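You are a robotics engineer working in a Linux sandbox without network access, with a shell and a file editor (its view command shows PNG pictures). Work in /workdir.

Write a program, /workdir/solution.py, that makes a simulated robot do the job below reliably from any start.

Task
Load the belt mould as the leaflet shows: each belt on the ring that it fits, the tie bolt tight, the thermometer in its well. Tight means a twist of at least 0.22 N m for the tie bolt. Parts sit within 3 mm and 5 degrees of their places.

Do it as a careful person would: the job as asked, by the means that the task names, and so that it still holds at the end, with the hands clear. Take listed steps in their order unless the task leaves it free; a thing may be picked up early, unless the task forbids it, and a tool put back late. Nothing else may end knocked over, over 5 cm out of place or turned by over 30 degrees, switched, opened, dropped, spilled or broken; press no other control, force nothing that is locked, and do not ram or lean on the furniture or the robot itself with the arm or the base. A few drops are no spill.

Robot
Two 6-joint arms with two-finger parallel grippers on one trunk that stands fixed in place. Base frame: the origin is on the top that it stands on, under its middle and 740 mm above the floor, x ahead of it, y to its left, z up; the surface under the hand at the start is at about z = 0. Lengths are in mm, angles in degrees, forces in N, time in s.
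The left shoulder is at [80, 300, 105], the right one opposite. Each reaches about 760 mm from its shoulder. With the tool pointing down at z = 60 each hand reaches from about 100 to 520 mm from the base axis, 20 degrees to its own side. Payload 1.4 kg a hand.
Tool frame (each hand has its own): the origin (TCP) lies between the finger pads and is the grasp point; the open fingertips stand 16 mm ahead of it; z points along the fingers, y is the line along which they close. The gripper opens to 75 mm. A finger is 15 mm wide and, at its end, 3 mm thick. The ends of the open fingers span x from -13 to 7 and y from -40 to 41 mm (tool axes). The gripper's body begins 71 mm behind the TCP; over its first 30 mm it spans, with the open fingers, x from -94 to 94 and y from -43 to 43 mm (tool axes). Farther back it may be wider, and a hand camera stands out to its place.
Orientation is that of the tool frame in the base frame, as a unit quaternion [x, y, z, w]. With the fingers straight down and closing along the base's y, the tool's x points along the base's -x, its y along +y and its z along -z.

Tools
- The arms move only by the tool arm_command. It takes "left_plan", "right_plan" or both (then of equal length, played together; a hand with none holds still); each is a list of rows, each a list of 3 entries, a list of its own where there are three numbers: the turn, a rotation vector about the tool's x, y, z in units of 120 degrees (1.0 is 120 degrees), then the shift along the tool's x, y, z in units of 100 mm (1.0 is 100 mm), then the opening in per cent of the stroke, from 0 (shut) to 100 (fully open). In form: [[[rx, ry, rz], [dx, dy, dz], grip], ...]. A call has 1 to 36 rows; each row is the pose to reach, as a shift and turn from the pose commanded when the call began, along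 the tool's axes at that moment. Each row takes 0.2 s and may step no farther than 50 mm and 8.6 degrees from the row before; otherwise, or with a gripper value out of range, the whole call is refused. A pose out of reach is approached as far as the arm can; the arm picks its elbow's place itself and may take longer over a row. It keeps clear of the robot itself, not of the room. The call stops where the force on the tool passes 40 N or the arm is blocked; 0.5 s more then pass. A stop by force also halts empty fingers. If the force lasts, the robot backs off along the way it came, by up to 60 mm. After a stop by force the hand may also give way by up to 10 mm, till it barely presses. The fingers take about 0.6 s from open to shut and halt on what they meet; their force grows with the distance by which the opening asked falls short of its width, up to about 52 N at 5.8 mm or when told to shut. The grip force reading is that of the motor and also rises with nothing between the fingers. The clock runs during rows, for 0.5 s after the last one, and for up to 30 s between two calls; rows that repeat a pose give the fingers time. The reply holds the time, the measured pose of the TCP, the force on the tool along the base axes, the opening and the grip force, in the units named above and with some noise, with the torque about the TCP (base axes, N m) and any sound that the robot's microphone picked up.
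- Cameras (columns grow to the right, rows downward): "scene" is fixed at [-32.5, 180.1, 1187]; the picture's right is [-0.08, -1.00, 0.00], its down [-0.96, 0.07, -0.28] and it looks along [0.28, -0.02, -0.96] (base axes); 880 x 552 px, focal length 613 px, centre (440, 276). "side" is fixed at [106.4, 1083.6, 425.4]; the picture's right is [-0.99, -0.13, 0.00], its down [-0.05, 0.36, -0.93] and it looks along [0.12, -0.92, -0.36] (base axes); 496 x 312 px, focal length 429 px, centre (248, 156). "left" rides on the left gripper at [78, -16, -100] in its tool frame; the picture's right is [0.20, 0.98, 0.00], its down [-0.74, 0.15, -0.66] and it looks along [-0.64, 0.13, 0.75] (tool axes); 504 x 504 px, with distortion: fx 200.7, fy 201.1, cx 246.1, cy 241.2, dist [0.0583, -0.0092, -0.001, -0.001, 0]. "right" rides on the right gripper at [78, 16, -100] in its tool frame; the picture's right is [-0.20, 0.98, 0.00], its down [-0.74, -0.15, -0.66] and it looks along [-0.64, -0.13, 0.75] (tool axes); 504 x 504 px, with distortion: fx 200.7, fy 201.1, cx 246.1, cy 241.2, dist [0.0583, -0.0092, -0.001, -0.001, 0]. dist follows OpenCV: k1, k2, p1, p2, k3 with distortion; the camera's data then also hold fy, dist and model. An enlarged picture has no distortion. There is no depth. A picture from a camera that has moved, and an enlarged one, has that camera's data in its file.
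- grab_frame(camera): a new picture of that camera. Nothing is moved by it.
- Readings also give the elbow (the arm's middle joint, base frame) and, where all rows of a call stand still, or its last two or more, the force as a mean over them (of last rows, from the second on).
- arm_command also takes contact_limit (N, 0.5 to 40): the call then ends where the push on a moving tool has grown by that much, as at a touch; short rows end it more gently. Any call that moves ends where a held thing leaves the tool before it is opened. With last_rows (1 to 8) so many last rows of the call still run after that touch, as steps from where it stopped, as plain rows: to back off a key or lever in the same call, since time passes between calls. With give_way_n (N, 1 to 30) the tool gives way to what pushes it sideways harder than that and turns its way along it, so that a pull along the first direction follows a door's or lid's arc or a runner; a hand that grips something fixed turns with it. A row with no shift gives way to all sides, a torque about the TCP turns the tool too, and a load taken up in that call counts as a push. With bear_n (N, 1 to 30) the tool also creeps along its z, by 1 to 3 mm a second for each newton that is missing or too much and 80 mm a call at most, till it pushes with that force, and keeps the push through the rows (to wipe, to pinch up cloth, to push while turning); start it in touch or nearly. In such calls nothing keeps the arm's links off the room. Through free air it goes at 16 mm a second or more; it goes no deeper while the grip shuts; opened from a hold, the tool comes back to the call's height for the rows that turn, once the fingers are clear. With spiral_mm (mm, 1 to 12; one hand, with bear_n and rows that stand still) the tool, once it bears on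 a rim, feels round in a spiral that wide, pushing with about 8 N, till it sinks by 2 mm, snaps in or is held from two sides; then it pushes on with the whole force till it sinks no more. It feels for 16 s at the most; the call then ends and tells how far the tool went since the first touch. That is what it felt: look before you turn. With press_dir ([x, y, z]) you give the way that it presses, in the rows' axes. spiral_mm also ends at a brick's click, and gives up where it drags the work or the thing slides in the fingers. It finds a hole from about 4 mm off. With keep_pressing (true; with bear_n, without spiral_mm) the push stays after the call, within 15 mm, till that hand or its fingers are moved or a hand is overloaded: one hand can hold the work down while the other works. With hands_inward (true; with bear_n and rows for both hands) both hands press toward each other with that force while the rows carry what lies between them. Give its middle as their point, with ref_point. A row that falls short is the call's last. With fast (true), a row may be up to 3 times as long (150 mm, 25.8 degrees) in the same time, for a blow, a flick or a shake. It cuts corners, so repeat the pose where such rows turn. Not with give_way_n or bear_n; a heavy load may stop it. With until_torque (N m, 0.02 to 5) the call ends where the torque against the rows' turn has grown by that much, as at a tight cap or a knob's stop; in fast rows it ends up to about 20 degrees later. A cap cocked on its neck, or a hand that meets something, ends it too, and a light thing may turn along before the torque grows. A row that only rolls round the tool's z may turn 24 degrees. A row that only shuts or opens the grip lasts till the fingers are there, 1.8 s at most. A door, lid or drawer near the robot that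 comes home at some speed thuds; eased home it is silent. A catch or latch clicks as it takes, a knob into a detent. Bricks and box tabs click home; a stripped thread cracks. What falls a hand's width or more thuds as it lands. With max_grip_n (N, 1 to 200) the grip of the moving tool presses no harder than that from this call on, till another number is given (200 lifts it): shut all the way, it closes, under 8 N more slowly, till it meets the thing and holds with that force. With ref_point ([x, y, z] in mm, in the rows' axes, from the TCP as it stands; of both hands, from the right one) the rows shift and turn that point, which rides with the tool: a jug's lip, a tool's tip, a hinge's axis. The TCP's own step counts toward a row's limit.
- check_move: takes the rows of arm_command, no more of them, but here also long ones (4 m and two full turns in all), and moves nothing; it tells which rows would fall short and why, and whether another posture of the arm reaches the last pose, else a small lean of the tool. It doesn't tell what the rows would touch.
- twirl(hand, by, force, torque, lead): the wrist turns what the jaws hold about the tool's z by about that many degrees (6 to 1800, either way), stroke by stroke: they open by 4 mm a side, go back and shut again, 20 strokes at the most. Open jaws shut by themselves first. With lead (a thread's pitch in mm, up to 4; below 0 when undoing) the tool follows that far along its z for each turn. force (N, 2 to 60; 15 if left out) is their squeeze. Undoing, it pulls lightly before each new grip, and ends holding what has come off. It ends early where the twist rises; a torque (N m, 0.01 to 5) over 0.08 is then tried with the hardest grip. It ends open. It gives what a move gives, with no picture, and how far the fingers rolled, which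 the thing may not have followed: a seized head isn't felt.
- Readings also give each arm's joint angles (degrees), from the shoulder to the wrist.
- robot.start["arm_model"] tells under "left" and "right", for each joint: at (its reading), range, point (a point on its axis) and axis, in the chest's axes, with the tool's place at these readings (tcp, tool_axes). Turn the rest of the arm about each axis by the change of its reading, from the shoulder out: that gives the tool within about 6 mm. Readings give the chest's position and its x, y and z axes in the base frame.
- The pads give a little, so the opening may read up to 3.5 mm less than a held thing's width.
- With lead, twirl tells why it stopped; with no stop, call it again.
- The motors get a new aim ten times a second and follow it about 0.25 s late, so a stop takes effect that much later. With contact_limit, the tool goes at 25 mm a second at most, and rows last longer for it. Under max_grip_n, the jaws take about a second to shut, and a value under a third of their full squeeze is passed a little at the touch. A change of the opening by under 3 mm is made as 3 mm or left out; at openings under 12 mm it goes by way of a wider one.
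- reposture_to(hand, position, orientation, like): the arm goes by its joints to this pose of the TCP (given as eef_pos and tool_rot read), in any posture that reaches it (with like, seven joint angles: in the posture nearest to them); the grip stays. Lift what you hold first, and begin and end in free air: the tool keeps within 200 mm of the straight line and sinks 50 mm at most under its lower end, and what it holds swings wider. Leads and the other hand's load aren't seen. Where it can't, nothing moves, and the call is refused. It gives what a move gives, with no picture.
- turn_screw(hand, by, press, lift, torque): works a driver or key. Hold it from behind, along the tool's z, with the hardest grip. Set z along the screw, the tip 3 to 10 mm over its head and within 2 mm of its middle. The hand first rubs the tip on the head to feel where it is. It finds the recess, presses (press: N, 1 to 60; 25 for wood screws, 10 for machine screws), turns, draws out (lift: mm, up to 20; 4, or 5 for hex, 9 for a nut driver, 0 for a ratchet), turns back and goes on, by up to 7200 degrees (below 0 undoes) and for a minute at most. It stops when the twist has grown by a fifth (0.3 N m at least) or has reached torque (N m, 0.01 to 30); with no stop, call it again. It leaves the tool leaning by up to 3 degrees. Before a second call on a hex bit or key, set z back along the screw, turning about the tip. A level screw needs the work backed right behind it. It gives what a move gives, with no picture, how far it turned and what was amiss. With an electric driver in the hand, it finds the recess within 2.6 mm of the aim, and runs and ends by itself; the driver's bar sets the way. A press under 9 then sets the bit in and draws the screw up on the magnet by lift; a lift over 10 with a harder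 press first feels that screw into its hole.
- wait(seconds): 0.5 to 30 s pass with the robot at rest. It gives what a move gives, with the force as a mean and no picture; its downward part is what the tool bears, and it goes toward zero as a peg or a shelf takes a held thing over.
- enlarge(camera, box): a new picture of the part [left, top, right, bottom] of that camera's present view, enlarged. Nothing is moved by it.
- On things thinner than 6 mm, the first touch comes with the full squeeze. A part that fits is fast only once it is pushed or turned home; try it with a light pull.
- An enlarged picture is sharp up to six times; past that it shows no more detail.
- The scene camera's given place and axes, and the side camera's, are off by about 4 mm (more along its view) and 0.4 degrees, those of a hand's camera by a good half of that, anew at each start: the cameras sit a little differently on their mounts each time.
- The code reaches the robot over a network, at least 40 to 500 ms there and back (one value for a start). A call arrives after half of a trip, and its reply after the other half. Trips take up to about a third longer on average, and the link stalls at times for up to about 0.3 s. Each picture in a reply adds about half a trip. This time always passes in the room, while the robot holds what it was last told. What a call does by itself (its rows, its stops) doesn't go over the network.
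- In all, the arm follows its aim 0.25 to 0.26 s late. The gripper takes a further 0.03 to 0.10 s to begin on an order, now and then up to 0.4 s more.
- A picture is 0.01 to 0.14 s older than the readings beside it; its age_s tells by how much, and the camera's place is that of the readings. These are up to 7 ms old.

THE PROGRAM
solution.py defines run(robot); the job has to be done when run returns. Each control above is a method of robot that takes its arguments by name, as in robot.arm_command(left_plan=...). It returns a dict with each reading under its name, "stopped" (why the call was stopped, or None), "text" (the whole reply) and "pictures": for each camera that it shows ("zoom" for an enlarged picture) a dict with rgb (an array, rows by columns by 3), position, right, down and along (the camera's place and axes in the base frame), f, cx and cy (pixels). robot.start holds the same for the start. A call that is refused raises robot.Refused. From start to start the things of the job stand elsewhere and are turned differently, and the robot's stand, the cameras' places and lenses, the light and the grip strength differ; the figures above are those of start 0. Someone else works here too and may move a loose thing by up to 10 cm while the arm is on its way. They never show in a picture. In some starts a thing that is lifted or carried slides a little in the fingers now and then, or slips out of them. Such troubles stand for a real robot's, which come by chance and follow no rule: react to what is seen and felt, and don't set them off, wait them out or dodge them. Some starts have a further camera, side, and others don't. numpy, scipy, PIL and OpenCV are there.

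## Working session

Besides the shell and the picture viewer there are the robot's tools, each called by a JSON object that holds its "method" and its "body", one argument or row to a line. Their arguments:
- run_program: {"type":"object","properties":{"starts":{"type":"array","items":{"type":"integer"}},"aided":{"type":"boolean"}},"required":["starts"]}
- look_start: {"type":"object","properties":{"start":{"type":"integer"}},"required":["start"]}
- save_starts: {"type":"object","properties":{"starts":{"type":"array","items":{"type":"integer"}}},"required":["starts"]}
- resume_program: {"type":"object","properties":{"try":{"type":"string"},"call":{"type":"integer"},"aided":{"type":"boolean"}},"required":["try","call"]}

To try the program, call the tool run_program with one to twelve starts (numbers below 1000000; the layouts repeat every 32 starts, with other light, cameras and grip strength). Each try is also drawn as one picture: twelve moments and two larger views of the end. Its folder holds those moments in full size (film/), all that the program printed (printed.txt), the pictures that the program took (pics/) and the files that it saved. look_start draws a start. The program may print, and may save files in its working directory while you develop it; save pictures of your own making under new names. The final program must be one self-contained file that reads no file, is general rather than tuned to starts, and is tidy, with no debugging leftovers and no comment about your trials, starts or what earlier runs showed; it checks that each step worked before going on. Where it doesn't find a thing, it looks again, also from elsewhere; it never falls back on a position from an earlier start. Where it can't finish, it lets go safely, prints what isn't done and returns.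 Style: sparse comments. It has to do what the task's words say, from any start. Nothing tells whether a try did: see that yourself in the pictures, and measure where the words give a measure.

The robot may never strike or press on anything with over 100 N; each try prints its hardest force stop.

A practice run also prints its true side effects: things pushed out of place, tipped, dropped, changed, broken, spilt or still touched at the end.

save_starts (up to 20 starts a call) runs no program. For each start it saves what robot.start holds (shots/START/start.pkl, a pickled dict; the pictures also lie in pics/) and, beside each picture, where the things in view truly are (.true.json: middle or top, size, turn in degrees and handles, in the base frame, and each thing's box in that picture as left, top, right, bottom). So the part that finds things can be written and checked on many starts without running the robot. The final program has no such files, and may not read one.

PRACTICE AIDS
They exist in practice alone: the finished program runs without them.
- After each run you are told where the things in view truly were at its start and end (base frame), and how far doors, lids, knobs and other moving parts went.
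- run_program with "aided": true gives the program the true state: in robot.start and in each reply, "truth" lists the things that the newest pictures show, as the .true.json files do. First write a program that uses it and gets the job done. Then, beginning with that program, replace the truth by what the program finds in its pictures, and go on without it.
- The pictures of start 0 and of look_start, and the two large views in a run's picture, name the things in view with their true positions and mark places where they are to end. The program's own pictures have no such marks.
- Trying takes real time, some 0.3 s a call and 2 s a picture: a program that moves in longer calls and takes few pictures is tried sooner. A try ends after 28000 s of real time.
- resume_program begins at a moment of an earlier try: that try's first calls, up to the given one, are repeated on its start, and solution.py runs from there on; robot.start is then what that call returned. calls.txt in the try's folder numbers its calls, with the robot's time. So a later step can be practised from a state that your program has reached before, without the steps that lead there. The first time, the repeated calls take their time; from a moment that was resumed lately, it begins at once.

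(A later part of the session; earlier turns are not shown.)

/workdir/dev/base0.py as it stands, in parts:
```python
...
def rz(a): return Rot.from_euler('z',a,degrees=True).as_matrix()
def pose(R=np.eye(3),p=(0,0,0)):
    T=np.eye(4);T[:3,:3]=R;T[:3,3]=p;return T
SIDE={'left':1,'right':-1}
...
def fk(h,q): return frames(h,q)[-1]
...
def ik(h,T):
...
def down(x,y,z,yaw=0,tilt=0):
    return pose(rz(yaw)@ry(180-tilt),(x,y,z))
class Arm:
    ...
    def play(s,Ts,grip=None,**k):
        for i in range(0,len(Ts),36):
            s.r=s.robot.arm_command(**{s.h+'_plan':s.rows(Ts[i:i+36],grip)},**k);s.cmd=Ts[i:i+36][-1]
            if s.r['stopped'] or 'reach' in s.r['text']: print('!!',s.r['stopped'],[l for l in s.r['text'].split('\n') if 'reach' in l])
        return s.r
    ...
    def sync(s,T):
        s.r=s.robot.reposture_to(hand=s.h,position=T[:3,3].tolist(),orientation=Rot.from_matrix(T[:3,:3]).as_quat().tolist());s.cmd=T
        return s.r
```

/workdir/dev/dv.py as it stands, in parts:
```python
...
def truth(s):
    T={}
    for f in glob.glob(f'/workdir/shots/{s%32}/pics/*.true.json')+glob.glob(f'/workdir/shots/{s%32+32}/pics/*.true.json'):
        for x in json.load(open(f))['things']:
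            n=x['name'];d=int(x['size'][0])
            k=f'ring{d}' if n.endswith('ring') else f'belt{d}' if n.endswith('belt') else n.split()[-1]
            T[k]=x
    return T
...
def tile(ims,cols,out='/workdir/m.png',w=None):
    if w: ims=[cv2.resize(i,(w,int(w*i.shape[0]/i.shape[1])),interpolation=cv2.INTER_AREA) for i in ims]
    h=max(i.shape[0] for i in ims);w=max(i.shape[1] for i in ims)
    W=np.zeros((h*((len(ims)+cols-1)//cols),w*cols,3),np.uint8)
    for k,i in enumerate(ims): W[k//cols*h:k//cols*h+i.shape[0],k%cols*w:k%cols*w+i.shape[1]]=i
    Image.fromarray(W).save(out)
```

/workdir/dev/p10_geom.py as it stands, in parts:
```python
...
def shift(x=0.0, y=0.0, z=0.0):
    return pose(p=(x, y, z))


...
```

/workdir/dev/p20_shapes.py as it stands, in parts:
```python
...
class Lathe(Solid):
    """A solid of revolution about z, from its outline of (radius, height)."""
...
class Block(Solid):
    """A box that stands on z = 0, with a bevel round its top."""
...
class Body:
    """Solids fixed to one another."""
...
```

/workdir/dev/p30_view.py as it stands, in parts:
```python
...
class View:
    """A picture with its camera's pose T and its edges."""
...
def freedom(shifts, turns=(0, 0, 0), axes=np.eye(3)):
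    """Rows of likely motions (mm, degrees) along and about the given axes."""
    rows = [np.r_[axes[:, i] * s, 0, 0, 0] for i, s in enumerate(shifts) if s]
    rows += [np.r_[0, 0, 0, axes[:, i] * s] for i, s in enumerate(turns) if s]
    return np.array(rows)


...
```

```bash
cd /workdir; cat dev/t3.py dev/t4.py dev/t9.py dev/t6.py summ.py; cat shots/7/pics/*scene*.true.json | head -c 3000
```

```text
exec(open('dev/dv.py').read())
def ring(D): 
    r=D/2
    return Lathe([(4.5,0),(r,0),(r,8),(r-4,8),(r-4,20.5),(r-5.5,22),(9,22),(9,24.5),(7.5,26),(6,26),(4.5,24.5)],faint=(0,3,4,6,8,9))
def belt(D): return Lathe([(D/2-3.4,0),(D/2,0),(D/2,12),(D/2-3.4,12)])
cover=Lathe([(4.5,0),(19,0),(19,14),(18,15),(9,15),(9,17.5),(7.5,19),(6,19),(4.5,17.5)],faint=(0,2,4,6,7))
collar=Lathe([(4.5,0),(14,0),(14,16),(6.5,16),(4.5,14)])
well=Lathe([(2.5,0),(9,0),(9,32),(2.5,32)])
base=Block(180,120,16,1.5)
for s in map(int,sys.argv[1:]):
    tr=truth(s);mem=[]
    for k,x in tr.items():
        T=pose(rz(x['yaw']),(*x['centre'][:2],0))
        sh=ring(x['size'][0]) if k[:4]=='ring' else belt(x['size'][0]) if k[:4]=='belt' else dict(cover=cover,collar=collar,base=base).get(k)
        if sh: mem.append((sh,T))
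    class World(Body):
        def hides(s,p,e): return np.zeros(len(p),bool)
        def edges(s,eye,step):
            P=[];D=[]
            for so,T in s.members:
                if norm(T[:3,3]-eye)>420: continue
                e=apply(inv(T),eye);p,t=so.edges(e,2.5);k=~so.hides(p,e);P.append(apply(T,p[k]));D.append(t[k]@T[:3,:3].T)
            return np.vstack(P),np.vstack(D)
    W=World(*mem)
    log=pickle.load(open(f'runs/005_start{s}/log.pkl','rb'));out=[];ims=[]
    for h,T,r,p in log:
        v=View(p)
        m=np.zeros((504,504),np.uint8);cv2.fillPoly(m,[np.int32([[60,300],[185,195],[185,330],[290,330],[300,195],[420,290],[380,504],[100,504]])],1);v.blind=m.astype(np.float32)
        tcp=np.array(r[h+'_eef_pos'])
        f=Fit([v],W,np.eye(4),freedom((4,4,4),(2.5,2.5,2.5)),pivot=tcp)
        if f.support==0: continue
        f2=Fit([v],W,f.T,freedom((5,5,5),(2,2,2)),pivot=tcp);f=f2 if f2.support>f.support else f
        E=inv(f.T)
        print(h,np.array(r[h+'_joint angles'])[[0,1,3,4,5,6]],'%.2f %.2f'%(f.support,f.share),apply(E,tcp)-tcp,rotvec(E[:3,:3]),f.sigma.max().round(2))
        out.append((h,T,r,v.told,E@v.told,f.support,f.share,f.sigma));ims.append(draw(v,[(W,f.T)]))
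    pickle.dump(out,open(f'dev/cal{s}.pkl','wb'))
tile(ims[::10],3)
exec(open('dev/dv.py').read())
B={};exec(open('dev/base0.py').read(),B)
frames,ik0,reading=B['frames'],B['ik'],B['reading']
AX=[2,1,1,1,2,0];SG=[1,1,1,1,-1,1]
def torques(h,q):
    F=frames(h,q);M=[0,1.47,0.98,0.47,0.40,0.7]
    C=[(0,0,0),(0,0,132),(122,0,54),(54,0,5),(35,0,0),(70,0,0)]
    t=[]
    for j in range(6):
        a=F[j][:3,AX[j]]*SG[j]
        t.append(sum(np.cross(apply(F[k],C[k])-F[j][:3,3],[0,0,-9.81*M[k]])@a for k in range(j,6))/1000)
    return np.array(t)
def model(h,q,tq,sg,x,M):
    dq=x['off']+x['comp']*tq+x['lash']*np.tanh(tq/0.05)+x['gain']*(q-[0,10,90,75,90,0])/100+x['dir']*sg
    F=frames(h,q+dq)[-1]
    return about(rot(x['base'][3:]),np.array([60,300*B['SIDE'][h],0]))@shift(*x['base'][:3])@F@M@pose(rot(x['cam'][3:]),x['cam'][:3])
for s in (0,32,2):
  D=pickle.load(open(f'dev/cal{s}.pkl','rb'))
  for h in ('left','right'):
    d=[o for o in D if o[0]==h and o[5]>0.7 and o[7].max()<0.35]
    Q=[ik0(h,reading(h,o[2])) for o in d];TQ=[torques(h,q) for q in Q];S=[np.clip((ik0(h,o[1])-q)/0.5,-1,1) for o,q in zip(d,Q)]
    M=inv(reading(h,d[0][2]))@d[0][3]
    print(s,h,len(d),M[:3,3])
    for use in (['off'],['off','cam'],['off','cam','comp'],['off','cam','gain'],['off','cam','base'],['off','cam','dir'],['off','cam','comp','gain','base','dir']):
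        def un(v):
            x={k:np.zeros(6) for k in('off','comp','lash','gain','base','cam','dir')}
            for i,k in enumerate(use): x[k]=v[6*i:6*i+6]
            return x
        def res(v):
            x=un(v);r=[]
            for o,q,tq,sg in zip(d,Q,TQ,S):
                E=model(h,q,tq,sg,x,M)@inv(o[4]);p=apply(o[4],[0,0,170])
                r.append(np.r_[apply(E,p)-p,rotvec(E[:3,:3])*3])
            return np.r_[np.ravel(r),v*0.3]
        v=least_squares(res,np.zeros(6*len(use))).x
        r=res(v)[:6*len(d)].reshape(-1,6)
        print('  ',use[-1],len(use),'rms',np.sqrt((r**2).mean(0))/[1,1,1,3,3,3],'' if len(use) in(1,3) else {k:un(v)[k] for k in use})
exec(open('dev/dv.py').read())
seen=set()
for s in range(32):
    if s==26: continue
    t=truth(s);b=t.get('base')
    o=[]
    for k in t:
        if k[:4] not in('ring','belt','cove','coll','ther','bolt','base','hold') or k in('belting','belts'):
            if k not in seen: print(t[k]);seen.add(k)
            if b: o.append((k,(rz(-b['yaw'])@(np.array(t[k]['centre'])-b['centre']))[:2].round().tolist(),wrap(t[k]['yaw']-b['yaw'])))
    if o or not b: print(s,o,'' if b else 'nobase')
exec(open('dev/dv.py').read())
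L=pickle.load(open('runs/006_start17/log.pkl','rb'));tr=truth(17);tr0=truth(0)
def scan(views,fn,P,T,free,rng,screens=()):
    f=Fit(views,fn(P),T,free,screens);T=f.T
    for it in range(2):
        for k,(w,n) in rng.items():
            best=[]
            for d in np.linspace(-w,w,n)/(1+2*it):
                sh=fn({**P,k:P[k]+d});g=Fit(views,sh,T,free,screens,search=False)
                cs=[Contour(v,sh,g.T,screens) for v in views]
                best.append((np.mean([c.scores(c.px[None],1.3)[0] for c in cs]),d,g.T))
            _,d,T=max(best,key=lambda b:b[0]);P[k]+=d
    print({k:round(float(v),2) for k,v in P.items()},T[:3,3],T[:3,2])
    return [draw(v,[(fn(P),T)]) for v in views]
def bolt(p): return Lathe([(0,0),(p['t'],0),(4,p['tc']),(4,p['th']),(4,p['s']),(p['hr']-p['hc'],p['s']),(p['hr'],p['s']+p['hc']),(p['hr'],p['k']),(19.5,p['k']),(19.5,p['L']),(0,p['L'])],faint=(8,9))
x=tr0['bolt'];a=rz(x['yaw'])@rx(84)@UP;print(a)
V=[View(loadpic(f'runs/004_start0/pics/00{n}_zoom.png')) for n in (4,5)]
V0=View(loadpic('runs/004_start0/pics/000_right.png'))
d=unit(V0.ground(np.array([70,48.]),19)-V0.ground(np.array([300,51.]),4));print(d)
T=pose(swing(UP,d),V0.ground(np.array([301,51.]),3))
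ims=scan(V,bolt,dict(t=2.5,tc=2.5,th=14,s=144,hr=11,hc=1.5,k=154,L=170),T,freedom((3,3,3),(1,1,0),T[:3,:3]),dict(s=(8,33),hr=(2,9),k=(6,13),hc=(1,5),th=(4,17),t=(1,5),tc=(1.5,7)))
def base(p): return Body(Block(180,120,p['h'],p['b']),(Lathe([(9,0),(9,3.2),(7.4,5),(6.25,5),(4.75,3),(4.75,0)]),shift(0,0,p['h'])),(Lathe([(10,p['h']),(10,47),(9,48),(4.5,48),(2.5,45),(2.5,p['h'])]),shift(p['x'],p['y'],0)))
for i in (53,55): ims+=scan([View(L[i][3])],base,dict(h=16,b=2,x=68,y=0),pose(rz(-90),(305,100,0)),freedom((6,6,6),(2,2,2)),dict(x=(4,17),h=(3,7),b=(1,9),y=(1,3)))
def holder(p): return Body(Block(130,60,p['h'],1.5),(Lathe([(p['r'],p['h']),(p['r'],90),(7,90),(4.75,87),(4.75,p['h'])]),shift(p['x'],0,0)),(Lathe([(p['r'],p['h']),(p['r'],p['h2']),(4.5,p['h2']),(2.5,p['h2']-3),(2.5,p['h'])]),shift(p['x2'],0,0)))
ims+=scan([View(loadpic('runs/004_start0/pics/007_zoom.png'))],holder,dict(h=12,r=11,x=-30,x2=35,h2=45),pose(rz(-90),(455,-230,0)),freedom((6,6,6),(2,2,2)),dict(x=(8,17),x2=(8,17),h2=(10,21),h=(3,7),r=(2,9)))
tile(ims,3)
import json,glob,sys,pickle
for s in map(int,sys.argv[1:]):
    try: t=json.load(open(f'shots/{s}/pics/000_scene.true.json'))
    except: continue
    st=pickle.load(open(f'shots/{s}/start.pkl','rb'))
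    c=st['pictures']['scene']
    print(s,'side' in st['pictures'],c['position'].round(),round(c['f']),end=' ')
    T={}
    for cam in st['pictures']:
        for x in json.load(open(f'shots/{s}/pics/000_{cam}.true.json'))['things']:
            T[(x['name'],x['size'][0])]=x
    print('; '.join(f"{x['name'].replace('mould ','').replace('uncured ','').replace('est ring','').replace(' ring','')[:9]} {','.join(str(int(v)) for v in x['centre'][:2])}"+(f" z{x['centre'][2]:.0f} y{int(x['yaw'])} t{x['tilt']}" if x['name'] in('tie bolt','bolt holder','mould base','dial thermometer') or x['tilt']>0 else '') for x in T.values()))
{"time_s": 0.0, "things": [{"name": "largest mould ring", "centre": [724.0, 256.0, 13.0], "size": [60.0, 60.0, 26.0], "yaw": 11.0, "tilt": 0, "foot_top_z": [0.0, 26.0], "box": [231, 259, 263, 289]}, {"name": "uncured belt", "centre": [190.0, -186.0, 6.0], "size": [60.0, 60.0, 12.0], "yaw": 47.0, "tilt": 0, "foot_top_z": [0.0, 12.0], "box": [555, 152, 585, 180]}, {"name": "large mould ring", "centre": [332.0, 361.0, 13.0], "size": [54.0, 54.0, 26.0], "yaw": -78.0, "tilt": 0, "foot_top_z": [0.0, 26.0], "box": [403, 376, 433, 406]}, {"name": "uncured belt", "centre": [260.0, 296.0, 6.0], "size": [54.0, 54.0, 12.0], "yaw": 55.0, "tilt": 0, "foot_top_z": [0.0, 12.0], "box": [452, 355, 481, 385]}, {"name": "medium mould ring", "centre": [670.0, 508.0, 13.0], "size": [48.0, 48.0, 26.0], "yaw": 43.0, "tilt": 0, "foot_top_z": [0.0, 26.0], "box": [199, 393, 227, 420]}, {"name": "uncured belt", "centre": [369.0, -84.0, 6.0], "size": [48.0, 48.0, 12.0], "yaw": 176.0, "tilt": 0, "foot_top_z": [0.0, 12.0], "box": [462, 170, 486, 193]}, {"name": "small mould ring", "centre": [658.0, 185.0, 13.0], "size": [42.0, 42.0, 26.0], "yaw": 90.0, "tilt": 0, "foot_top_z": [0.0, 26.0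], "box": [282, 242, 303, 261]}, {"name": "uncured belt", "centre": [478.0, 17.0, 6.0], "size": [42.0, 42.0, 12.0], "yaw": 117.0, "tilt": 0, "foot_top_z": [0.0, 12.0], "box": [397, 197, 418, 218]}, {"name": "smallest mould ring", "centre": [688.0, 378.0, 13.0], "size": [36.0, 36.0, 26.0], "yaw": -43.0, "tilt": 0, "foot_top_z": [0.0, 26.0], "box": [226, 328, 247, 347]}, {"name": "uncured belt", "centre": [128.0, 153.0, 6.0], "size": [36.0, 36.0, 12.0], "yaw": 65.0, "tilt": 0, "foot_top_z": [0.0, 12.0], "box": [552, 312, 566, 332]}, {"name": "mould cover", "centre": [555.0, 265.0, 10.0], "size": [38.0, 38.0, 19.0], "yaw": 51.0, "tilt": 0, "foot_top_z": [0.0, 19.0], "box": [314, 294, 329, 315]}, {"name": "thrust collar", "centre": [276.0, 41.0, 8.0], "size": [28.0, 28.0, 16.0], "yaw": 71.0, "tilt": 0, "foot_top_z": [0.0, 16.0], "box": [492, 239, 507, 255]}, {"name": "dial thermometer", "centre": [-47.0, -180.0, 34.0], "size": [38.0, 37.0, 68.0], "yaw": 55.0, "tilt": 180, "foot_top_z": [0.0, 68.0], "box": [671, 186, 694, 211]}, {"name": "tie bolt", "centre": [266.0, -101.0, 19.0], "size": [40.0, 40.0, 170.0], "yaw": 126.0, "tilt": 79, "foot_top_z": [-16.0, 54.0], "box": [503, 144, 539, 226]}, {"name": "mould base", "centre": [392.0, 173.0, 24.0], "size": [180.0, 120.0, 48.0], "yaw": -135.0, "tilt": 0, "foot_top_z": [0.0, 48.0], "box": [388, 243, 468, 335]}, {"name": "bolt holder", "centre": [307.0, -207.0, 45.0], "size": [130.0, 60.0, 90.0], "yaw": -129.0, "tilt": 0, "foot_top_z": [0.0, 90.0], "box": [486, 118, 552, 167]}]}
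```

View /workdir/start0/pics/000_scene.png

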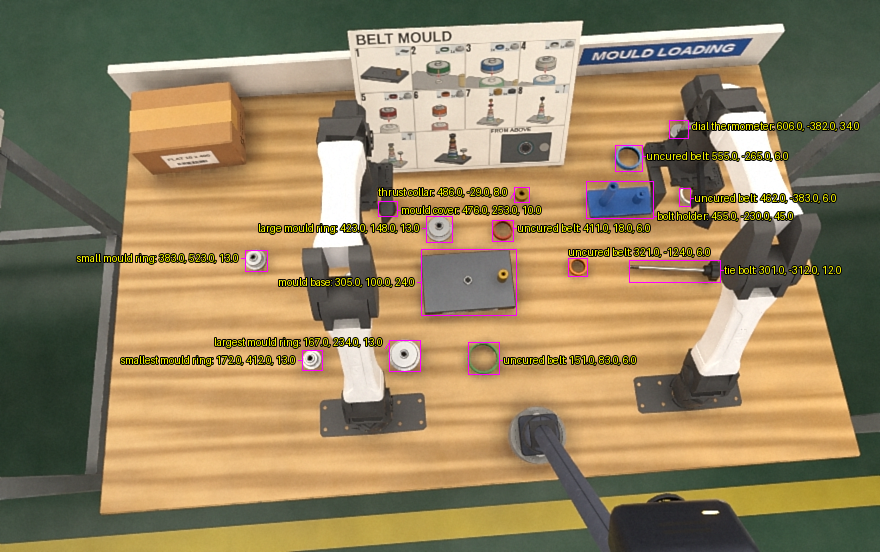

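View /workdir/start0/pics/000_side.png

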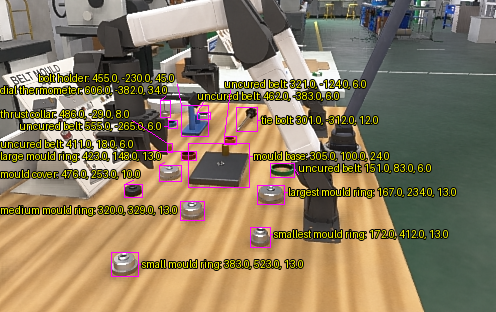

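```bash
cd /workdir; cat > dev/t10.py <<'E'
exec(open('dev/dv.py').read())
L=pickle.load(open('runs/006_start17/log.pkl','rb'))
print([(i,l[0],l[1]) for i,l in enumerate(L)])
tile([L[i][3]['rgb'] for i in (0,1,20,30,40,53)],3,w=504)
print(L[20][2]['text'])
print({k:(v if k!='rgb' else v.shape) for k,v in L[20][3].items()})
print({k:(v if k!='rgb' else v.shape) for k,v in L[1][3].items()})
E
python3 dev/t10.py; cat dev/e2.py
```

```text
[(0, 'wide100', 'left'), (1, 'fing100', 'left'), (2, 'wide66', 'left'), (3, 'fing66', 'left'), (4, 'wide33', 'left'), (5, 'fing33', 'left'), (6, 'wide0', 'left'), (7, 'fing0', 'left'), (8, 'wide100', 'right'), (9, 'fing100', 'right'), (10, 'wide66', 'right'), (11, 'fing66', 'right'), (12, 'wide33', 'right'), (13, 'fing33', 'right'), (14, 'wide0', 'right'), (15, 'fing0', 'right'), (16, 'hand0_100', 'side'), (17, 'tip0_100', 'side'), (18, 'hand90_100', 'side'), (19, 'tip90_100', 'side'), (20, 'hand90_0', 'side'), (21, 'tip90_0', 'side'), (22, 'hand-90_100', 'side'), (23, 'tip-90_100', 'side'), (24, 'wring60', 'left'), (25, 'ring60', 'left'), (26, 'wring60', 'left'), (27, 'ring60', 'left'), (28, 'wring54', 'left'), (29, 'ring54', 'left'), (30, 'wring54', 'left'), (31, 'ring54', 'left'), (32, 'wring48', 'left'), (33, 'ring48', 'left'), (34, 'wring48', 'left'), (35, 'ring48', 'left'), (36, 'wbelt36', 'left'), (37, 'belt36', 'left'), (38, 'wbelt36', 'left'), (39, 'belt36', 'left'), (40, 'wcover', 'left'), (41, 'cover', 'left'), (42, 'wcover', 'left'), (43, 'cover', 'left'), (44, 'wcollar', 'left'), (45, 'collar', 'left'), (46, 'wcollar', 'left'), (47, 'collar', 'left'), (48, 'wspigot', 'left'), (49, 'spigot', 'left'), (50, 'wspigot', 'left'), (51, 'spigot', 'left'), (52, 'wbase', 'left'), (53, 'base', 'left'), (54, 'wbase', 'left'), (55, 'base',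 'left'), (56, 'wbelt60', 'right'), (57, 'belt60', 'right'), (58, 'wbelt60', 'right'), (59, 'belt60', 'right'), (60, 'wbelt54', 'right'), (61, 'belt54', 'right'), (62, 'wbelt54', 'right'), (63, 'belt54', 'right'), (64, 'wbelt48', 'right'), (65, 'belt48', 'right'), (66, 'wbelt48', 'right'), (67, 'belt48', 'right'), (68, 'wring42', 'right'), (69, 'ring42', 'right'), (70, 'wbelt42', 'right'), (71, 'belt42', 'right'), (72, 'wbelt42', 'right'), (73, 'belt42', 'right'), (74, 'wring36', 'right'), (75, 'ring36', 'right'), (76, 'wring36', 'right'), (77, 'ring36', 'right'), (78, 'wwell', 'right'), (79, 'well', 'right'), (80, 'wthermometer', 'right'), (81, 'thermometer', 'right'), (82, 'wthermometer', 'right'), (83, 'thermometer', 'right'), (84, 'wbolt', 'right'), (85, 'bolt', 'right'), (86, 'wbolt', 'right'), (87, 'bolt', 'right'), (88, 'wholder', 'right'), (89, 'holder', 'right')]
time_s: 30.9
left_eef_pos: [251.0, 520.0, 119.4]
left_tool_rot: [0.752, -0.659, 0.0, 0.001]
left_force: [0.2, 0.7, 1.0]
left_mean force: [0.8, 0.71, 0.33]
left_wrist_torque: [-0.01, -0.03, -0.04]
left_gripper_width: 0.0
left_gripper_force: 34.2
left_joint angles: [-54.9, 11.1, 0.0, 93.6, 75.4, 90.0, 42.6]
left_elbow: [101.0, 358.2, 364.2]
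right_eef_pos: [380.7, -298.6, 137.7]
right_tool_rot: [0.002, 1.0, 0.002, -0.003]
right_force: [0.5, 0.5, -1.0]
right_mean force: [0.89, 0.28, -0.18]
right_wrist_torque: [0.01, 0.01, 0.0]
right_gripper_width: 75.0
right_gripper_force: 0.1
right_joint angles: [0.1, 21.1, 0.0, 76.6, 82.6, 89.8, 0.3]
right_elbow: [175.0, -300.0, 351.1]
left joints allow a turn about the tool's z of: [170.0, -70.0]
chest position: [-0.2, -0.0, 105.0]
chest axes: [[1.0, 0.0, 0.0], [0.0, 1.0, 0.0], [0.0, 0.0, 1.0]]
{'position': array([-386.3, -557.8,  353.1]), 'right': array([ 0.7 , -0.71,  0.  ]), 'down': array([-0.16, -0.16, -0.97]), 'along': array([ 0.69,  0.68, -0.23]), 'f': 1063.8, 'cx': 529.8, 'cy': 296.9, 'age_s': 0.106, 'rgb': (312, 496, 3)}
{'position': array([303.8, 281.5, 236.6]), 'right': array([-0.21,  0.98, -0.01]), 'down': array([0.75, 0.16, 0.64]), 'along': array([ 0.63,  0.13, -0.77]), 'f': 638.0, 'cx': 239.6, 'cy': 255.2, 'age_s': 0.135, 'rgb': (504, 504, 3)}
def run(robot):
    log=[]
    tr={}
    for x in robot.start['truth']:
        n=x['name'];d=int(x['size'][0]);tr[f'ring{d}' if n.endswith('ring') else f'belt{d}' if n.endswith('belt') else n.split()[-1]]=x
    def zoom(cam,ref,P,rad,tag,r):
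        R=np.array([ref['right'],ref['down'],ref['along']]);c=R@(np.array(P)-ref['position'])
        u=c[:2]/c[2];r2=u@u;k=1+(ref['dist'][0]*r2+ref['dist'][1]*r2*r2 if 'dist' in ref else 0)
        u=u*k*ref['f']+[ref['cx'],ref['cy']];w=rad*ref['f']/c[2]*np.sqrt(1+r2);H,W=ref['rgb'].shape[:2]
        b=[int(max(0,u[0]-w)),int(max(0,u[1]-w)),int(min(W,u[0]+w)),int(min(H,u[1]+w))]
        try: p=robot.enlarge(camera=cam,box=b)['pictures']['zoom']
        except robot.Refused as e: print(tag,b,e);return
        log.append((tag,cam,{k:v for k,v in r.items() if k!='pictures'},p))
    A={h:Arm(robot,h,robot.start) for h in SIDE}
    for h in SIDE:
        a=A[h];a.sync(down(380,300*SIDE[h],140))
        for g in (100,66,33,0):
            r=a.play([a.cmd]*5,g)
            log.append((f'wide{g}',h,{k:v for k,v in r.items() if k!='pictures'},robot.grab_frame(camera=h)['pictures'][h]))
            log.append((f'fing{g}',h,{k:v for k,v in r.items() if k!='pictures'},robot.enlarge(camera=h,box=[170,160,330,320])['pictures']['zoom']))
        a.play([a.cmd]*4,100)
    a=A['left']
    for yaw,g in ((0,100),(90,100),(90,0),(-90,100)):
        a.play([a.cmd],g);r=a.jmove(down(250,520,120,yaw+8),hold=3) if yaw>=0 else a.jmove(down(330,330,120,yaw+8),hold=3)
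        P=np.array(r['left_eef_pos'])
        zoom('side',robot.start['pictures']['side'],P+[0,0,110],170,f'hand{yaw}_{g}',r)
        zoom('side',robot.start['pictures']['side'],P+[0,0,20],55,f'tip{yaw}_{g}',r)
    b=np.array(tr['base']['centre']);o=np.array(tr['holder']['centre']);bo=np.array(tr['bolt']['centre'])
    items=[(k,np.array(x['centre']),x['size'][0]/2+14) for k,x in tr.items() if k[:4] in('ring','belt','cove','coll')]
    items+=[('spigot',b*[1,1,0]+[0,0,18],28),('well',b*[1,1,0]+[0,-70,36],34),('base',b,110),('thermometer',np.array(tr['thermometer']['centre']),50),('bolt',bo,100),('holder',o,80)]
    d=np.array([np.cos(np.radians(tr['bolt']['yaw']-90)),np.sin(np.radians(tr['bolt']['yaw']-90)),0])
    last=None
    for k,P,rad in sorted(items,key=lambda i:i[1][1]<50):
        h='left' if P[1]>=50 else 'right';a=A[h]
        if last and last!=h: A[last].jmove(down(250,400*SIDE[last],150,30*SIDE[last],10))
        last=h
        az=np.degrees(np.arctan2(P[1]-300*SIDE[h],P[0]-60))
        for dy,back,z in ((-50,0,70),(50,-35,75)):
            yaw=az+dy;Q=P*[1,1,0]+rz(yaw)@[-back-10,0,0]+[0,0,z+(55 if rad>45 else 0)]
            T=down(*Q,yaw);H=down(*Q[:2],140,yaw,8)
            if any(ik(h,X) is None or abs(ik(h,X)[3])>88 or abs(ik(h,X)[5])>118 or ik(h,X)[2]>170 for X in(T,H)) or Q[0]>490: continue
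            a.jmove(H,hold=0);r=a.jmove(T)
            ref=robot.grab_frame(camera=h)['pictures'][h];log.append(('w'+k,h,{k:v for k,v in r.items() if k!='pictures'},ref))
            zoom(h,ref,P,rad,k,r);a.jmove(H,hold=0)
    pickle.dump(log,open('log.pkl','wb'))
```

View /workdir/m.png

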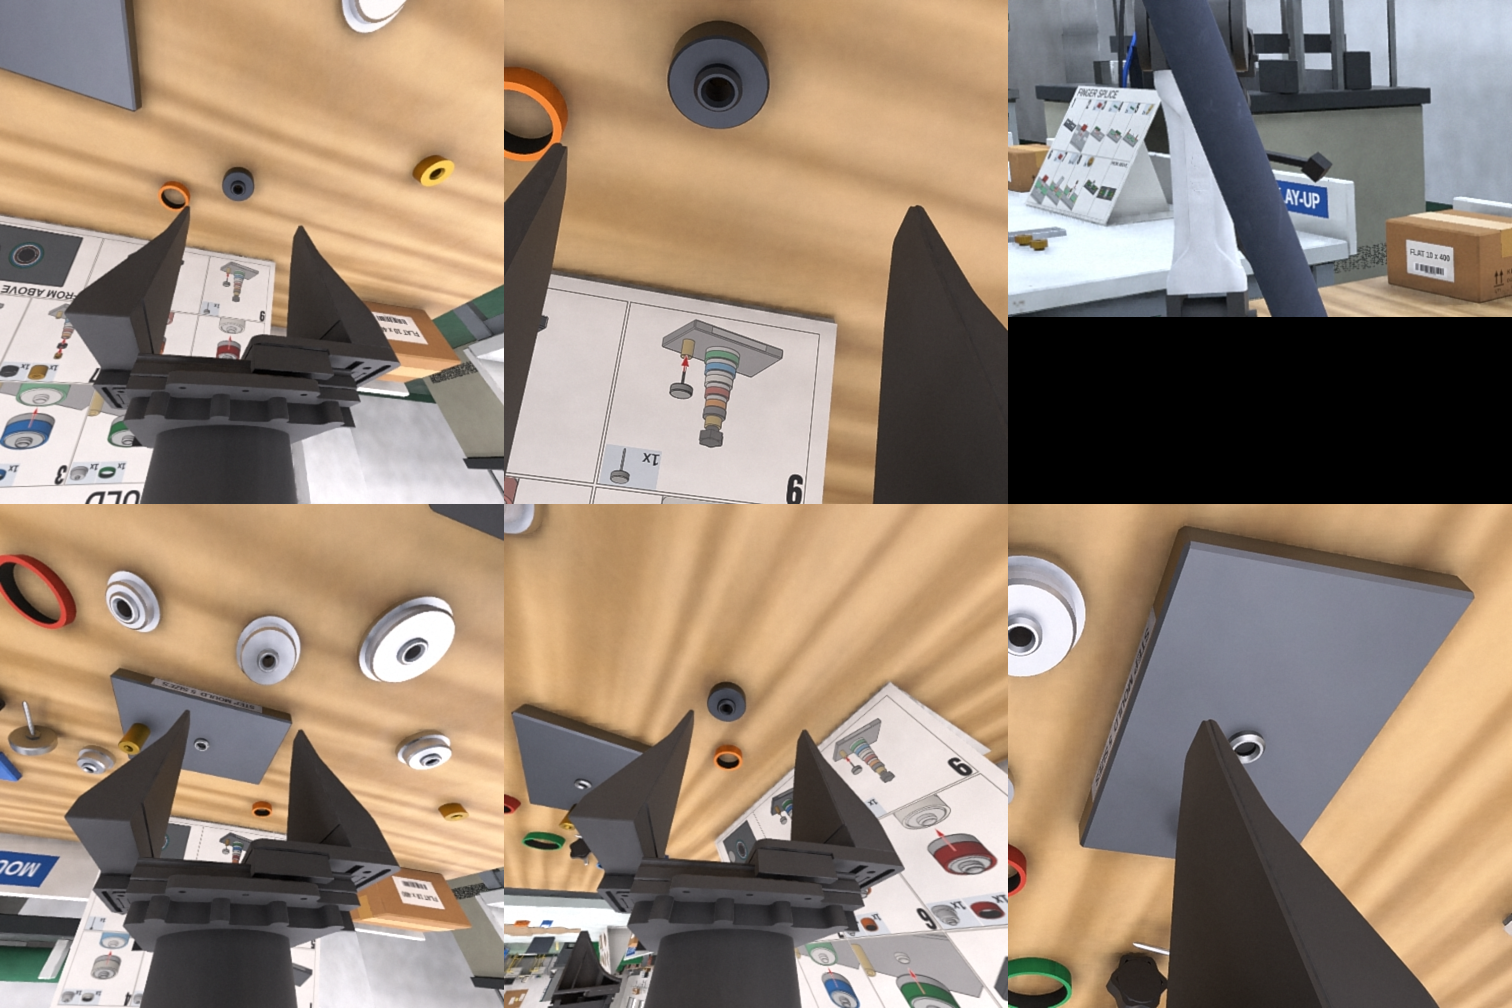

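```bash
cd /workdir; cat > dev/e3.py <<'E'
def run(robot):
    log=[]
    tr={x['name']:x for x in robot.start['truth']}
    b=np.array(tr['mould base']['centre']);h='left' if b[1]>0 else 'right'
    a=Arm(robot,h,robot.start)
    az=np.degrees(np.arctan2(b[1]-300*SIDE[h],b[0]-60))
    Q=b*[1,1,0]+rz(az)@[-45,0,115]
    a.sync(down(*Q,az,5))
    q0=ik(h,a.cmd)
    def go(dq,tag,pic=True,n=1):
        q1=ik(h,a.cmd)
        r=a.play([fk(h,q1+(q0+dq-q1)*(k+1)/n) for k in range(n)])
        p=robot.grab_frame(camera=h) if pic else None
        log.append((tag,h,q0+dq,{k:v for k,v in r.items() if k!='pictures'},p))
    s=np.array([1,1,-1,1,1,1.])
    go(-3*s,'pre',n=3)
    for v in [0,.25,.5,.75,1,.75,.5,.25,0,-.25,-.5,-.75,-1,-1.25,-1.5,-2,-1.5,-1,-.75,-.5,-.25,0,.5,1]: go(v*s,'stair')
    r=robot.wait(seconds=3);log.append(('wait',h,q0+s,r,None))
    r=robot.wait(seconds=10);log.append(('wait',h,q0+s,r,None))
    for v,n in [(3,1),(0,1),(3,6),(0,6),(-3,1),(0,1),(-3,6),(0,6),(2,1),(2.1,1),(2.2,1),(2.3,1)]: go(v*s,'step%d'%n,False,n)
    pickle.dump(log,open('log.pkl','wb'))
E
cat dev/base0.py dev/e3.py > solution.py
```

```text
(no output)
```

{"method": "run_program", "body": {
  "starts": [0,2],
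  "aided": true
}}

```text
start 0: the program ran to its end; ended at 72 s after 65 calls; force stops 0; side effects: none; picture: runs/007_start0/film.png
truly, at the start (base frame, mm): largest mould ring middle [167.0, 234.0, 13.0], turned -67.0 degrees; uncured belt middle [151.0, 83.0, 6.0], turned -8.0 degrees; large mould ring middle [423.0, 148.0, 13.0], turned -117.0 degrees; uncured belt middle [555.0, -265.0, 6.0], turned 108.0 degrees; medium mould ring middle [320.0, 329.0, 13.0], turned -162.0 degrees; uncured belt middle [462.0, -383.0, 6.0], turned 103.0 degrees; small mould ring middle [383.0, 523.0, 13.0], turned 25.0 degrees; uncured belt middle [411.0, 18.0, 6.0], turned 110.0 degrees; smallest mould ring middle [172.0, 412.0, 13.0], turned -86.0 degrees; uncured belt middle [321.0, -124.0, 6.0], turned 156.0 degrees; mould cover middle [476.0, 253.0, 10.0], turned 76.0 degrees; thrust collar middle [486.0, -29.0, 8.0], turned 46.0 degrees; dial thermometer middle [606.0, -382.0, 34.0], turned -117.0 degrees; tie bolt middle [301.0, -312.0, 12.0], turned 32.0 degrees; bolt holder middle [455.0, -230.0, 45.0], turned -90.0 degrees; mould base middle [305.0, 100.0, 24.0], turned -90.0 degrees
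truly, at the end (base frame, mm): largest mould ring middle [167.0, 234.0, 13.0], turned -67.0 degrees; uncured belt middle [151.0, 83.0, 6.0], turned -8.0 degrees; large mould ring middle [423.0, 148.0, 13.0], turned -117.0 degrees; uncured belt middle [555.0, -265.0, 6.0], turned 108.0 degrees; medium mould ring middle [320.0, 329.0, 13.0], turned -162.0 degrees; uncured belt middle [462.0, -383.0, 6.0], turned 103.0 degrees; small mould ring middle [383.0, 523.0, 13.0], turned 25.0 degrees; uncured belt middle [411.0, 18.0, 6.0], turned 110.0 degrees; smallest mould ring middle [172.0, 412.0, 13.0], turned -86.0 degrees; uncured belt middle [321.0, -124.0, 6.0], turned 156.0 degrees; mould cover middle [476.0, 253.0, 10.0], turned 76.0 degrees; thrust collar middle [486.0, -29.0, 8.0], turned 46.0 degrees; dial thermometer middle [606.0, -382.0, 34.0], turned -117.0 degrees; tie bolt middle [301.0, -312.0, 12.0], turned 32.0 degrees; mould base middle [305.0, 100.0, 24.0], turned -90.0 degrees; bolt holder middle [455.0, -230.0, 45.0], turned -90.0 degrees

start 2: the program ran to its end; ended at 66 s after 65 calls; force stops 0; side effects: none; picture: runs/007_start2/film.png
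truly, at the start (base frame, mm): largest mould ring middle [439.0, 178.0, 13.0], turned 179.0 degrees; uncured belt middle [107.0, -119.0, 6.0], turned 86.0 degrees; large mould ring middle [436.0, -93.0, 13.0], turned -164.0 degrees; uncured belt middle [242.0, -155.0, 6.0], turned 60.0 degrees; medium mould ring middle [322.0, 315.0, 13.0], turned 119.0 degrees; uncured belt middle [436.0, -175.0, 6.0], turned -86.0 degrees; small mould ring middle [239.0, 383.0, 13.0], turned 59.0 degrees; uncured belt middle [330.0, -262.0, 6.0], turned -97.0 degrees; smallest mould ring middle [111.0, 8.0, 13.0], turned -125.0 degrees; uncured belt middle [218.0, -319.0, 6.0], turned -81.0 degrees; mould cover middle [435.0, 93.0, 10.0], turned -131.0 degrees; thrust collar middle [360.0, 186.0, 8.0], turned 143.0 degrees; dial thermometer middle [255.0, -204.0, 34.0], turned -54.0 degrees; tie bolt middle [548.0, -371.0, 12.0], turned 31.0 degrees; bolt holder middle [455.0, -330.0, 45.0], turned -90.0 degrees; mould base middle [305.0, 0.0, 24.0], turned -90.0 degrees
truly, at the end (base frame, mm): largest mould ring middle [439.0, 178.0, 13.0], turned 179.0 degrees; uncured belt middle [107.0, -119.0, 6.0], turned 86.0 degrees; large mould ring middle [436.0, -93.0, 13.0], turned -164.0 degrees; uncured belt middle [242.0, -155.0, 6.0], turned 60.0 degrees; medium mould ring middle [322.0, 315.0, 13.0], turned 119.0 degrees; uncured belt middle [436.0, -175.0, 6.0], turned -86.0 degrees; small mould ring middle [239.0, 383.0, 13.0], turned 59.0 degrees; uncured belt middle [330.0, -262.0, 6.0], turned -97.0 degrees; smallest mould ring middle [111.0, 8.0, 13.0], turned -125.0 degrees; uncured belt middle [218.0, -319.0, 6.0], turned -81.0 degrees; mould cover middle [435.0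, 93.0, 10.0], turned -131.0 degrees; thrust collar middle [360.0, 186.0, 8.0], turned 143.0 degrees; dial thermometer middle [255.0, -204.0, 34.0], turned -54.0 degrees; tie bolt middle [548.0, -371.0, 12.0], turned 31.0 degrees; mould base middle [305.0, 0.0, 24.0], turned -90.0 degrees; leaflet middle [626.0, -28.0, 133.0], turned -89.0 degrees
```

```bash
cd /workdir; cat > dev/t11.py <<'E'
exec(open('dev/dv.py').read())
B={};exec(open('dev/base0.py').read(),B)
base=Body(Block(180,120,18,2),(Lathe([(9,0),(9,3.2),(7.4,5),(6.25,5),(4.75,3),(4.75,0)]),shift(0,0,18)),(Lathe([(10,18),(10,47),(9,48),(4.5,48),(2.5,45),(2.5,18)]),shift(68,0,0)))
for s in (0,2):
    L=pickle.load(open(f'runs/007_start{s}/log.pkl','rb'));tr=truth(s)
    T0=pose(rz(-90),(*tr['base']['centre'][:2],0));E=np.eye(4);first=None
    print(L[3][3]['right_tool_rot'],L[3][3]['right_eef_pos'],L[3][4].keys(),repr(L[3][4]['pictures'][L[3][1]]['right'].tolist()))
    for tag,h,qc,r,p in L:
        q=B['ik'](h,B['reading'](h,r));qj=B['joints'](h,r)
        o=''
        if p:
            v=View(p['pictures'][h]);M=inv(B['reading'](h,r))@v.told
            m=np.zeros((504,504),np.uint8);cv2.fillPoly(m,[np.int32([[60,300],[185,195],[185,330],[290,330],[300,195],[420,290],[380,504],[100,504]])],1);v.blind=m.astype(np.float32)
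            f=Fit([v],base,E@T0,freedom((5,5,5),(2,2,2)));E=f.T@inv(T0)
            qt=B['ik'](h,inv(E)@B['reading'](h,r))-q
            if first is None: first=qt
            o=f'{f.support:.2f} {qt-first}'
        print(tag,(qc-L[1][2])[0].round(2),qc-q,o)
E
python3 dev/t11.py
```

```text
[0.001, 1.0, 0.004, -0.016] [397.3, -294.4, 119.0] dict_keys(['stopped', 'text', 'taken', 'truth', 'pictures']) [0.4618, 0.8868, -0.0183]
pre -3.0 [-0.17 -0.63  0.24 -0.28 -0.6  -0.22] 0.82 [0. 0. 0. 0. 0. 0.]
stair 0.0 [ 0.26  0.79 -0.86  0.51  0.13  0.03] 0.78 [-0.67  0.22 -0.4   0.29 -0.5  -0.44]
stair 0.25 [ 0.54  1.03 -1.08  0.7   0.49  0.31] 0.81 [-0.67  0.26 -0.47  0.34 -0.48 -0.47]
stair 0.5 [ 0.39  0.5  -0.54  0.39  0.51  0.32] 0.82 [-0.72  0.25 -0.46  0.29 -0.55 -0.49]
stair 0.75 [ 0.23  0.41 -0.64  0.19  0.51  0.42] 0.81 [-0.8   0.11 -0.3   0.15 -0.62 -0.58]
stair 1.0 [ 0.42  0.41 -0.59  0.39  0.76  0.61] 0.78 [-0.76  0.23 -0.49  0.35 -0.57 -0.56]
stair 0.75 [ 0.14  0.14 -0.22  0.08  0.4   0.34] 0.78 [-0.74  0.31 -0.58  0.42 -0.55 -0.54]
stair 0.5 [-0.06  0.01 -0.07 -0.02  0.34  0.13] 0.79 [-0.71  0.36 -0.66  0.54 -0.49 -0.56]
stair 0.25 [ 0.02 -0.2   0.18 -0.31  0.1  -0.05] 0.81 [-0.37  0.34 -0.56  0.45 -0.35 -0.35]
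stair 0.0 [-0.26 -0.46  0.45 -0.56 -0.14 -0.22] 0.80 [-0.36  0.39 -0.61  0.47 -0.34 -0.38]
stair -0.25 [-0.35 -0.65  0.66 -0.51 -0.27 -0.43] 0.80 [-0.34  0.3  -0.43  0.34 -0.35 -0.38]
stair -0.5 [-0.57 -0.92  0.9  -0.84 -0.56 -0.64] 0.78 [-0.38  0.35 -0.49  0.4  -0.4  -0.43]
stair -0.75 [-0.43 -0.98  0.91 -0.87 -0.6  -0.62] 0.82 [-0.34  0.28 -0.37  0.24 -0.33 -0.34]
stair -1.0 [-0.32 -0.48  0.38 -0.48 -0.47 -0.57] 0.83 [-0.34  0.37 -0.45  0.33 -0.32 -0.37]
stair -1.25 [-0.3  -0.75  0.64 -0.65 -0.53 -0.19] 0.80 [-0.42  0.1  -0.12  0.09 -0.44 -0.53]
stair -1.5 [-0.43 -0.9   0.72 -0.73 -0.74 -0.43] 0.81 [-0.3   0.12 -0.11  0.09 -0.35 -0.31]
stair -2.0 [-0.25 -0.5   0.31 -0.35 -0.6  -0.55] 0.79 [-0.22  0.19 -0.14  0.09 -0.26 -0.27]
stair -1.5 [ 0.05 -0.18 -0.08  0.01 -0.18  0.12] 0.81 [-0.43  0.25 -0.29  0.18 -0.34 -0.32]
stair -1.0 [ 0.45  0.36 -0.39  0.02  0.33  0.42] 0.80 [-0.62  0.2  -0.35  0.22 -0.42 -0.41]
stair -0.75 [ 0.47  0.58 -0.65  0.32  0.55  0.44] 0.83 [-0.63 -0.04 -0.09  0.08 -0.4  -0.47]
stair -0.5 [ 0.27  0.22 -0.07 -0.13  0.45  0.26] 0.82 [-0.66  0.19 -0.32  0.22 -0.51 -0.41]
stair -0.25 [ 0.41  0.33 -0.18  0.02  0.65  0.5 ] 0.81 [-0.64  0.21 -0.34  0.22 -0.51 -0.39]
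stair 0.0 [ 0.15  0.53 -0.49  0.14  0.17  0.43] 0.81 [-0.7   0.2  -0.39  0.3  -0.57 -0.49]
stair 0.5 [ 0.43  0.31 -0.26  0.06  0.55  0.36] 0.80 [-0.77  0.25 -0.44  0.31 -0.59 -0.59]
stair 1.0 [ 0.08  0.75 -0.8   0.36  0.41  0.17] 0.79 [-0.68  0.15 -0.34  0.16 -0.54 -0.49]
wait 1.0 [ 0.01  0.82 -0.86  0.5   0.33  0.21] 
wait 1.0 [-0.01  0.76 -0.75  0.45  0.33  0.19] 
step1 3.0 [ 0.35  0.54 -0.65  0.3   0.55  0.46] 
step1 0.0 [-0.46 -0.35  0.06 -0.02 -0.55 -0.25] 
step6 3.0 [ 0.38  0.72 -0.62  0.42  0.65  0.39] 
step6 0.0 [-0.38 -0.6   0.47 -0.4  -0.63 -0.43] 
step1 -3.0 [-0.62 -0.71  0.69 -0.56 -0.85 -0.4 ] 
step1 0.0 [ 0.11  0.42 -0.35  0.17  0.29 -0.08] 
step6 -3.0 [-0.35 -0.77  0.32 -0.18 -0.73 -0.39] 
step6 0.0 [ 0.2   0.05 -0.44  0.35  0.45  0.21] 
step1 2.0 [ 0.32  0.32 -0.48  0.38  0.64  0.65] 
step1 2.1 [ 0.27  0.31 -0.49  0.38  0.69  0.49] 
step1 2.2 [ 0.35  0.57 -0.72  0.46  0.79  0.57] 
step1 2.3 [ 0.28  0.51 -0.64  0.35  0.7   0.25] 
[-0.429, 0.902, 0.018, 0.038] [275.5, -34.3, 115.5] dict_keys(['stopped', 'text', 'taken', 'truth', 'pictures']) [-0.6325, 0.7744, 0.0173]
pre -3.0 [-0.26 -1.1   0.71 -0.73 -0.53 -0.35] 0.83 [0. 0. 0. 0. 0. 0.]
stair 0.0 [ 0.2   0.65 -0.65  0.38  0.39  0.3 ] 0.89 [ 0.2  -0.53  1.02 -1.02  0.72 -0.1 ]
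stair 0.25 [ 0.38  0.97 -0.96  0.72  0.59  0.62] 0.90 [ 0.27 -0.66  1.25 -1.23  0.84 -0.04]
stair 0.5 [ 0.31  0.37 -0.23  0.18  0.49  0.42] 0.90 [ 0.3  -0.71  1.36 -1.32  0.88 -0.01]
stair 0.75 [ 0.39  0.82 -0.78  0.64  0.67  0.5 ] 0.89 [ 0.33 -0.7   1.34 -1.32  0.86  0.  ]
stair 1.0 [ 0.19  0.79 -0.7   0.58  0.38  0.58] 0.89 [ 0.31 -0.78  1.51 -1.42  0.93 -0.01]
stair 0.75 [-0.07  0.57 -0.52  0.37  0.13  0.32] 0.89 [ 0.33 -0.79  1.5  -1.41  0.94  0.01]
stair 0.5 [-0.15  0.39 -0.28  0.21 -0.07 -0.02] 0.89 [ 0.45 -0.73  1.44 -1.33  0.94 -0.01]
stair 0.25 [-0.13  0.03  0.02 -0.13 -0.1  -0.16] 0.91 [ 0.57 -0.66  1.3  -1.26  1.01  0.04]
stair 0.0 [-0.23 -0.19  0.23 -0.12 -0.33 -0.16] 0.90 [ 0.68 -0.7   1.41 -1.33  1.02  0.09]
stair -0.25 [-0.46 -0.44  0.48 -0.36 -0.57 -0.39] 0.91 [ 0.63 -0.71  1.44 -1.36  0.97  0.02]
stair -0.5 [-0.17 -0.69  0.57 -0.51 -0.12 -0.33] 0.89 [ 0.64 -0.66  1.38 -1.31  0.99  0.05]
stair -0.75 [-0.43 -0.96  0.79 -0.77 -0.48 -0.74] 0.91 [ 0.64 -0.67  1.39 -1.33  0.99  0.05]
stair -1.0 [-0.31 -0.89  0.65 -0.7  -0.42 -0.12] 0.91 [ 0.63 -0.57  1.19 -1.12  0.97  0.03]
stair -1.25 [-0.39 -0.97  0.67 -0.8  -0.45 -0.32] 0.91 [ 0.65 -0.6   1.25 -1.18  1.02  0.06]
stair -1.5 [-0.06 -0.8   0.36 -0.43 -0.12 -0.28] 0.90 [ 0.65 -0.54  1.08 -1.03  1.02  0.11]
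stair -2.0 [-0.24 -0.7   0.15 -0.26 -0.45 -0.32] 0.91 [ 0.68 -0.59  1.21 -1.17  1.04  0.08]
stair -1.5 [ 0.11 -0.09 -0.37  0.05  0.09  0.29] 0.89 [ 0.54 -0.68  1.29 -1.21  0.98  0.03]
stair -1.0 [ 0.3   0.28 -0.27  0.1   0.03  0.25] 0.89 [ 0.3  -0.63  1.23 -1.2   0.89 -0.01]
stair -0.75 [ 0.5   0.53 -0.45  0.23  0.43  0.44] 0.88 [ 0.29 -0.64  1.25 -1.2   0.85 -0.03]
stair -0.5 [ 0.54  0.78 -0.75  0.53  0.66  0.59] 0.92 [ 0.27 -0.55  1.1  -1.09  0.87 -0.  ]
stair -0.25 [ 0.39  0.45 -0.52  0.39  0.61  0.61] 0.91 [ 0.25 -0.61  1.12 -1.08  0.8  -0.05]
stair 0.0 [ 0.16  0.51 -0.57  0.49  0.23  0.11] 0.88 [ 0.32 -0.71  1.28 -1.23  0.93  0.05]
stair 0.5 [ 0.38  0.72 -0.77  0.63  0.5   0.49] 0.90 [ 0.33 -0.73  1.35 -1.27  0.92  0.02]
stair 1.0 [ 0.35  0.67 -0.76  0.55  0.49  0.58] 0.89 [ 0.31 -0.7   1.36 -1.36  0.94  0.01]
wait 1.0 [ 0.32  0.58 -0.62  0.5   0.48  0.56] 
wait 1.0 [ 0.26  0.47 -0.41  0.41  0.48  0.59] 
step1 3.0 [ 0.16  0.25 -0.24  0.13  0.43  0.52] 
step1 0.0 [-0.29 -1.18  0.8  -0.46 -0.08 -0.07] 
step6 3.0 [ 0.3   1.01 -1.11  0.91  0.73  0.57] 
step6 0.0 [-0.38 -1.06  0.48 -0.32 -0.46 -0.55] 
step1 -3.0 [-0.31 -0.65  0.15 -0.05 -0.64 -0.3 ] 
step1 0.0 [ 0.17  1.01 -1.04  0.68  0.13  0.17] 
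step6 -3.0 [-0.29 -0.87  0.42 -0.41 -0.52 -0.55] 
step6 0.0 [ 0.25  0.89 -1.08  0.72  0.19  0.2 ] 
step1 2.0 [ 0.17  0.94 -0.97  0.71  0.38  0.43] 
step1 2.1 [ 0.21  0.54 -0.5   0.32  0.43  0.57] 
step1 2.2 [ 0.3   0.62 -0.57  0.42  0.53  0.66] 
step1 2.3 [ 0.4   0.72 -0.67  0.52  0.63  0.76] 
```

```bash
cd /workdir; cat > dev/e4.py <<'E'
def run(robot):
    log=[]
    h='left'
    a=Arm(robot,h,robot.start)
    a.sync(down(330,150,110,-25,5))
    q0=ik(h,a.cmd)
    rng=np.random.default_rng(0)
    s=np.array([1,1,-1,1,1,1.]);D=np.array([.5,1,1,.7,.7,.6])
    P={'b1.5':[-1.5,-1.5,0],'b3':[-3,-3,0],'b3fast':[-3,0],'b2slow':[-2,-2,-1.5,-1,-.5,0],'b4':[-4,-4,-2,0],
       'dith':[2,-1.8,1.6,-1.4,1.2,-1,.8,-.6,.4,0],'dith2':[1.4,1.4,-1.2,-1.2,1.05,1.05,-.9,-.9,.8,.8,-.7,-.7,.6,.6,-.5,-.5,0],
       'over':[-3,-3,.6,0],'over2':[-3,-3,.6,.6,0]}
    for name,prof in P.items():
        for mask in ([1,1,1,1,1,1],[1,0,0,0,0,0],[0,0,0,1,1,0]):
            E=[]
            for k in range(7):
                q=q0+rng.uniform(-.3,.3,6)*mask
                sc=D if name[0] in 'do' else 1
                r=a.play([fk(h,q+v*s*sc*mask) for v in prof])
                E.append((np.array(r[h+'_eef_pos'])-fk(h,q)[:3,3])@rz(q0[0]))
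            E=np.array(E[1:]);print(name,sum(mask),E.mean(0).round(1),E.std(0).round(2))
E
cat dev/base0.py dev/e4.py > solution.py
```

```text
(no output)
```

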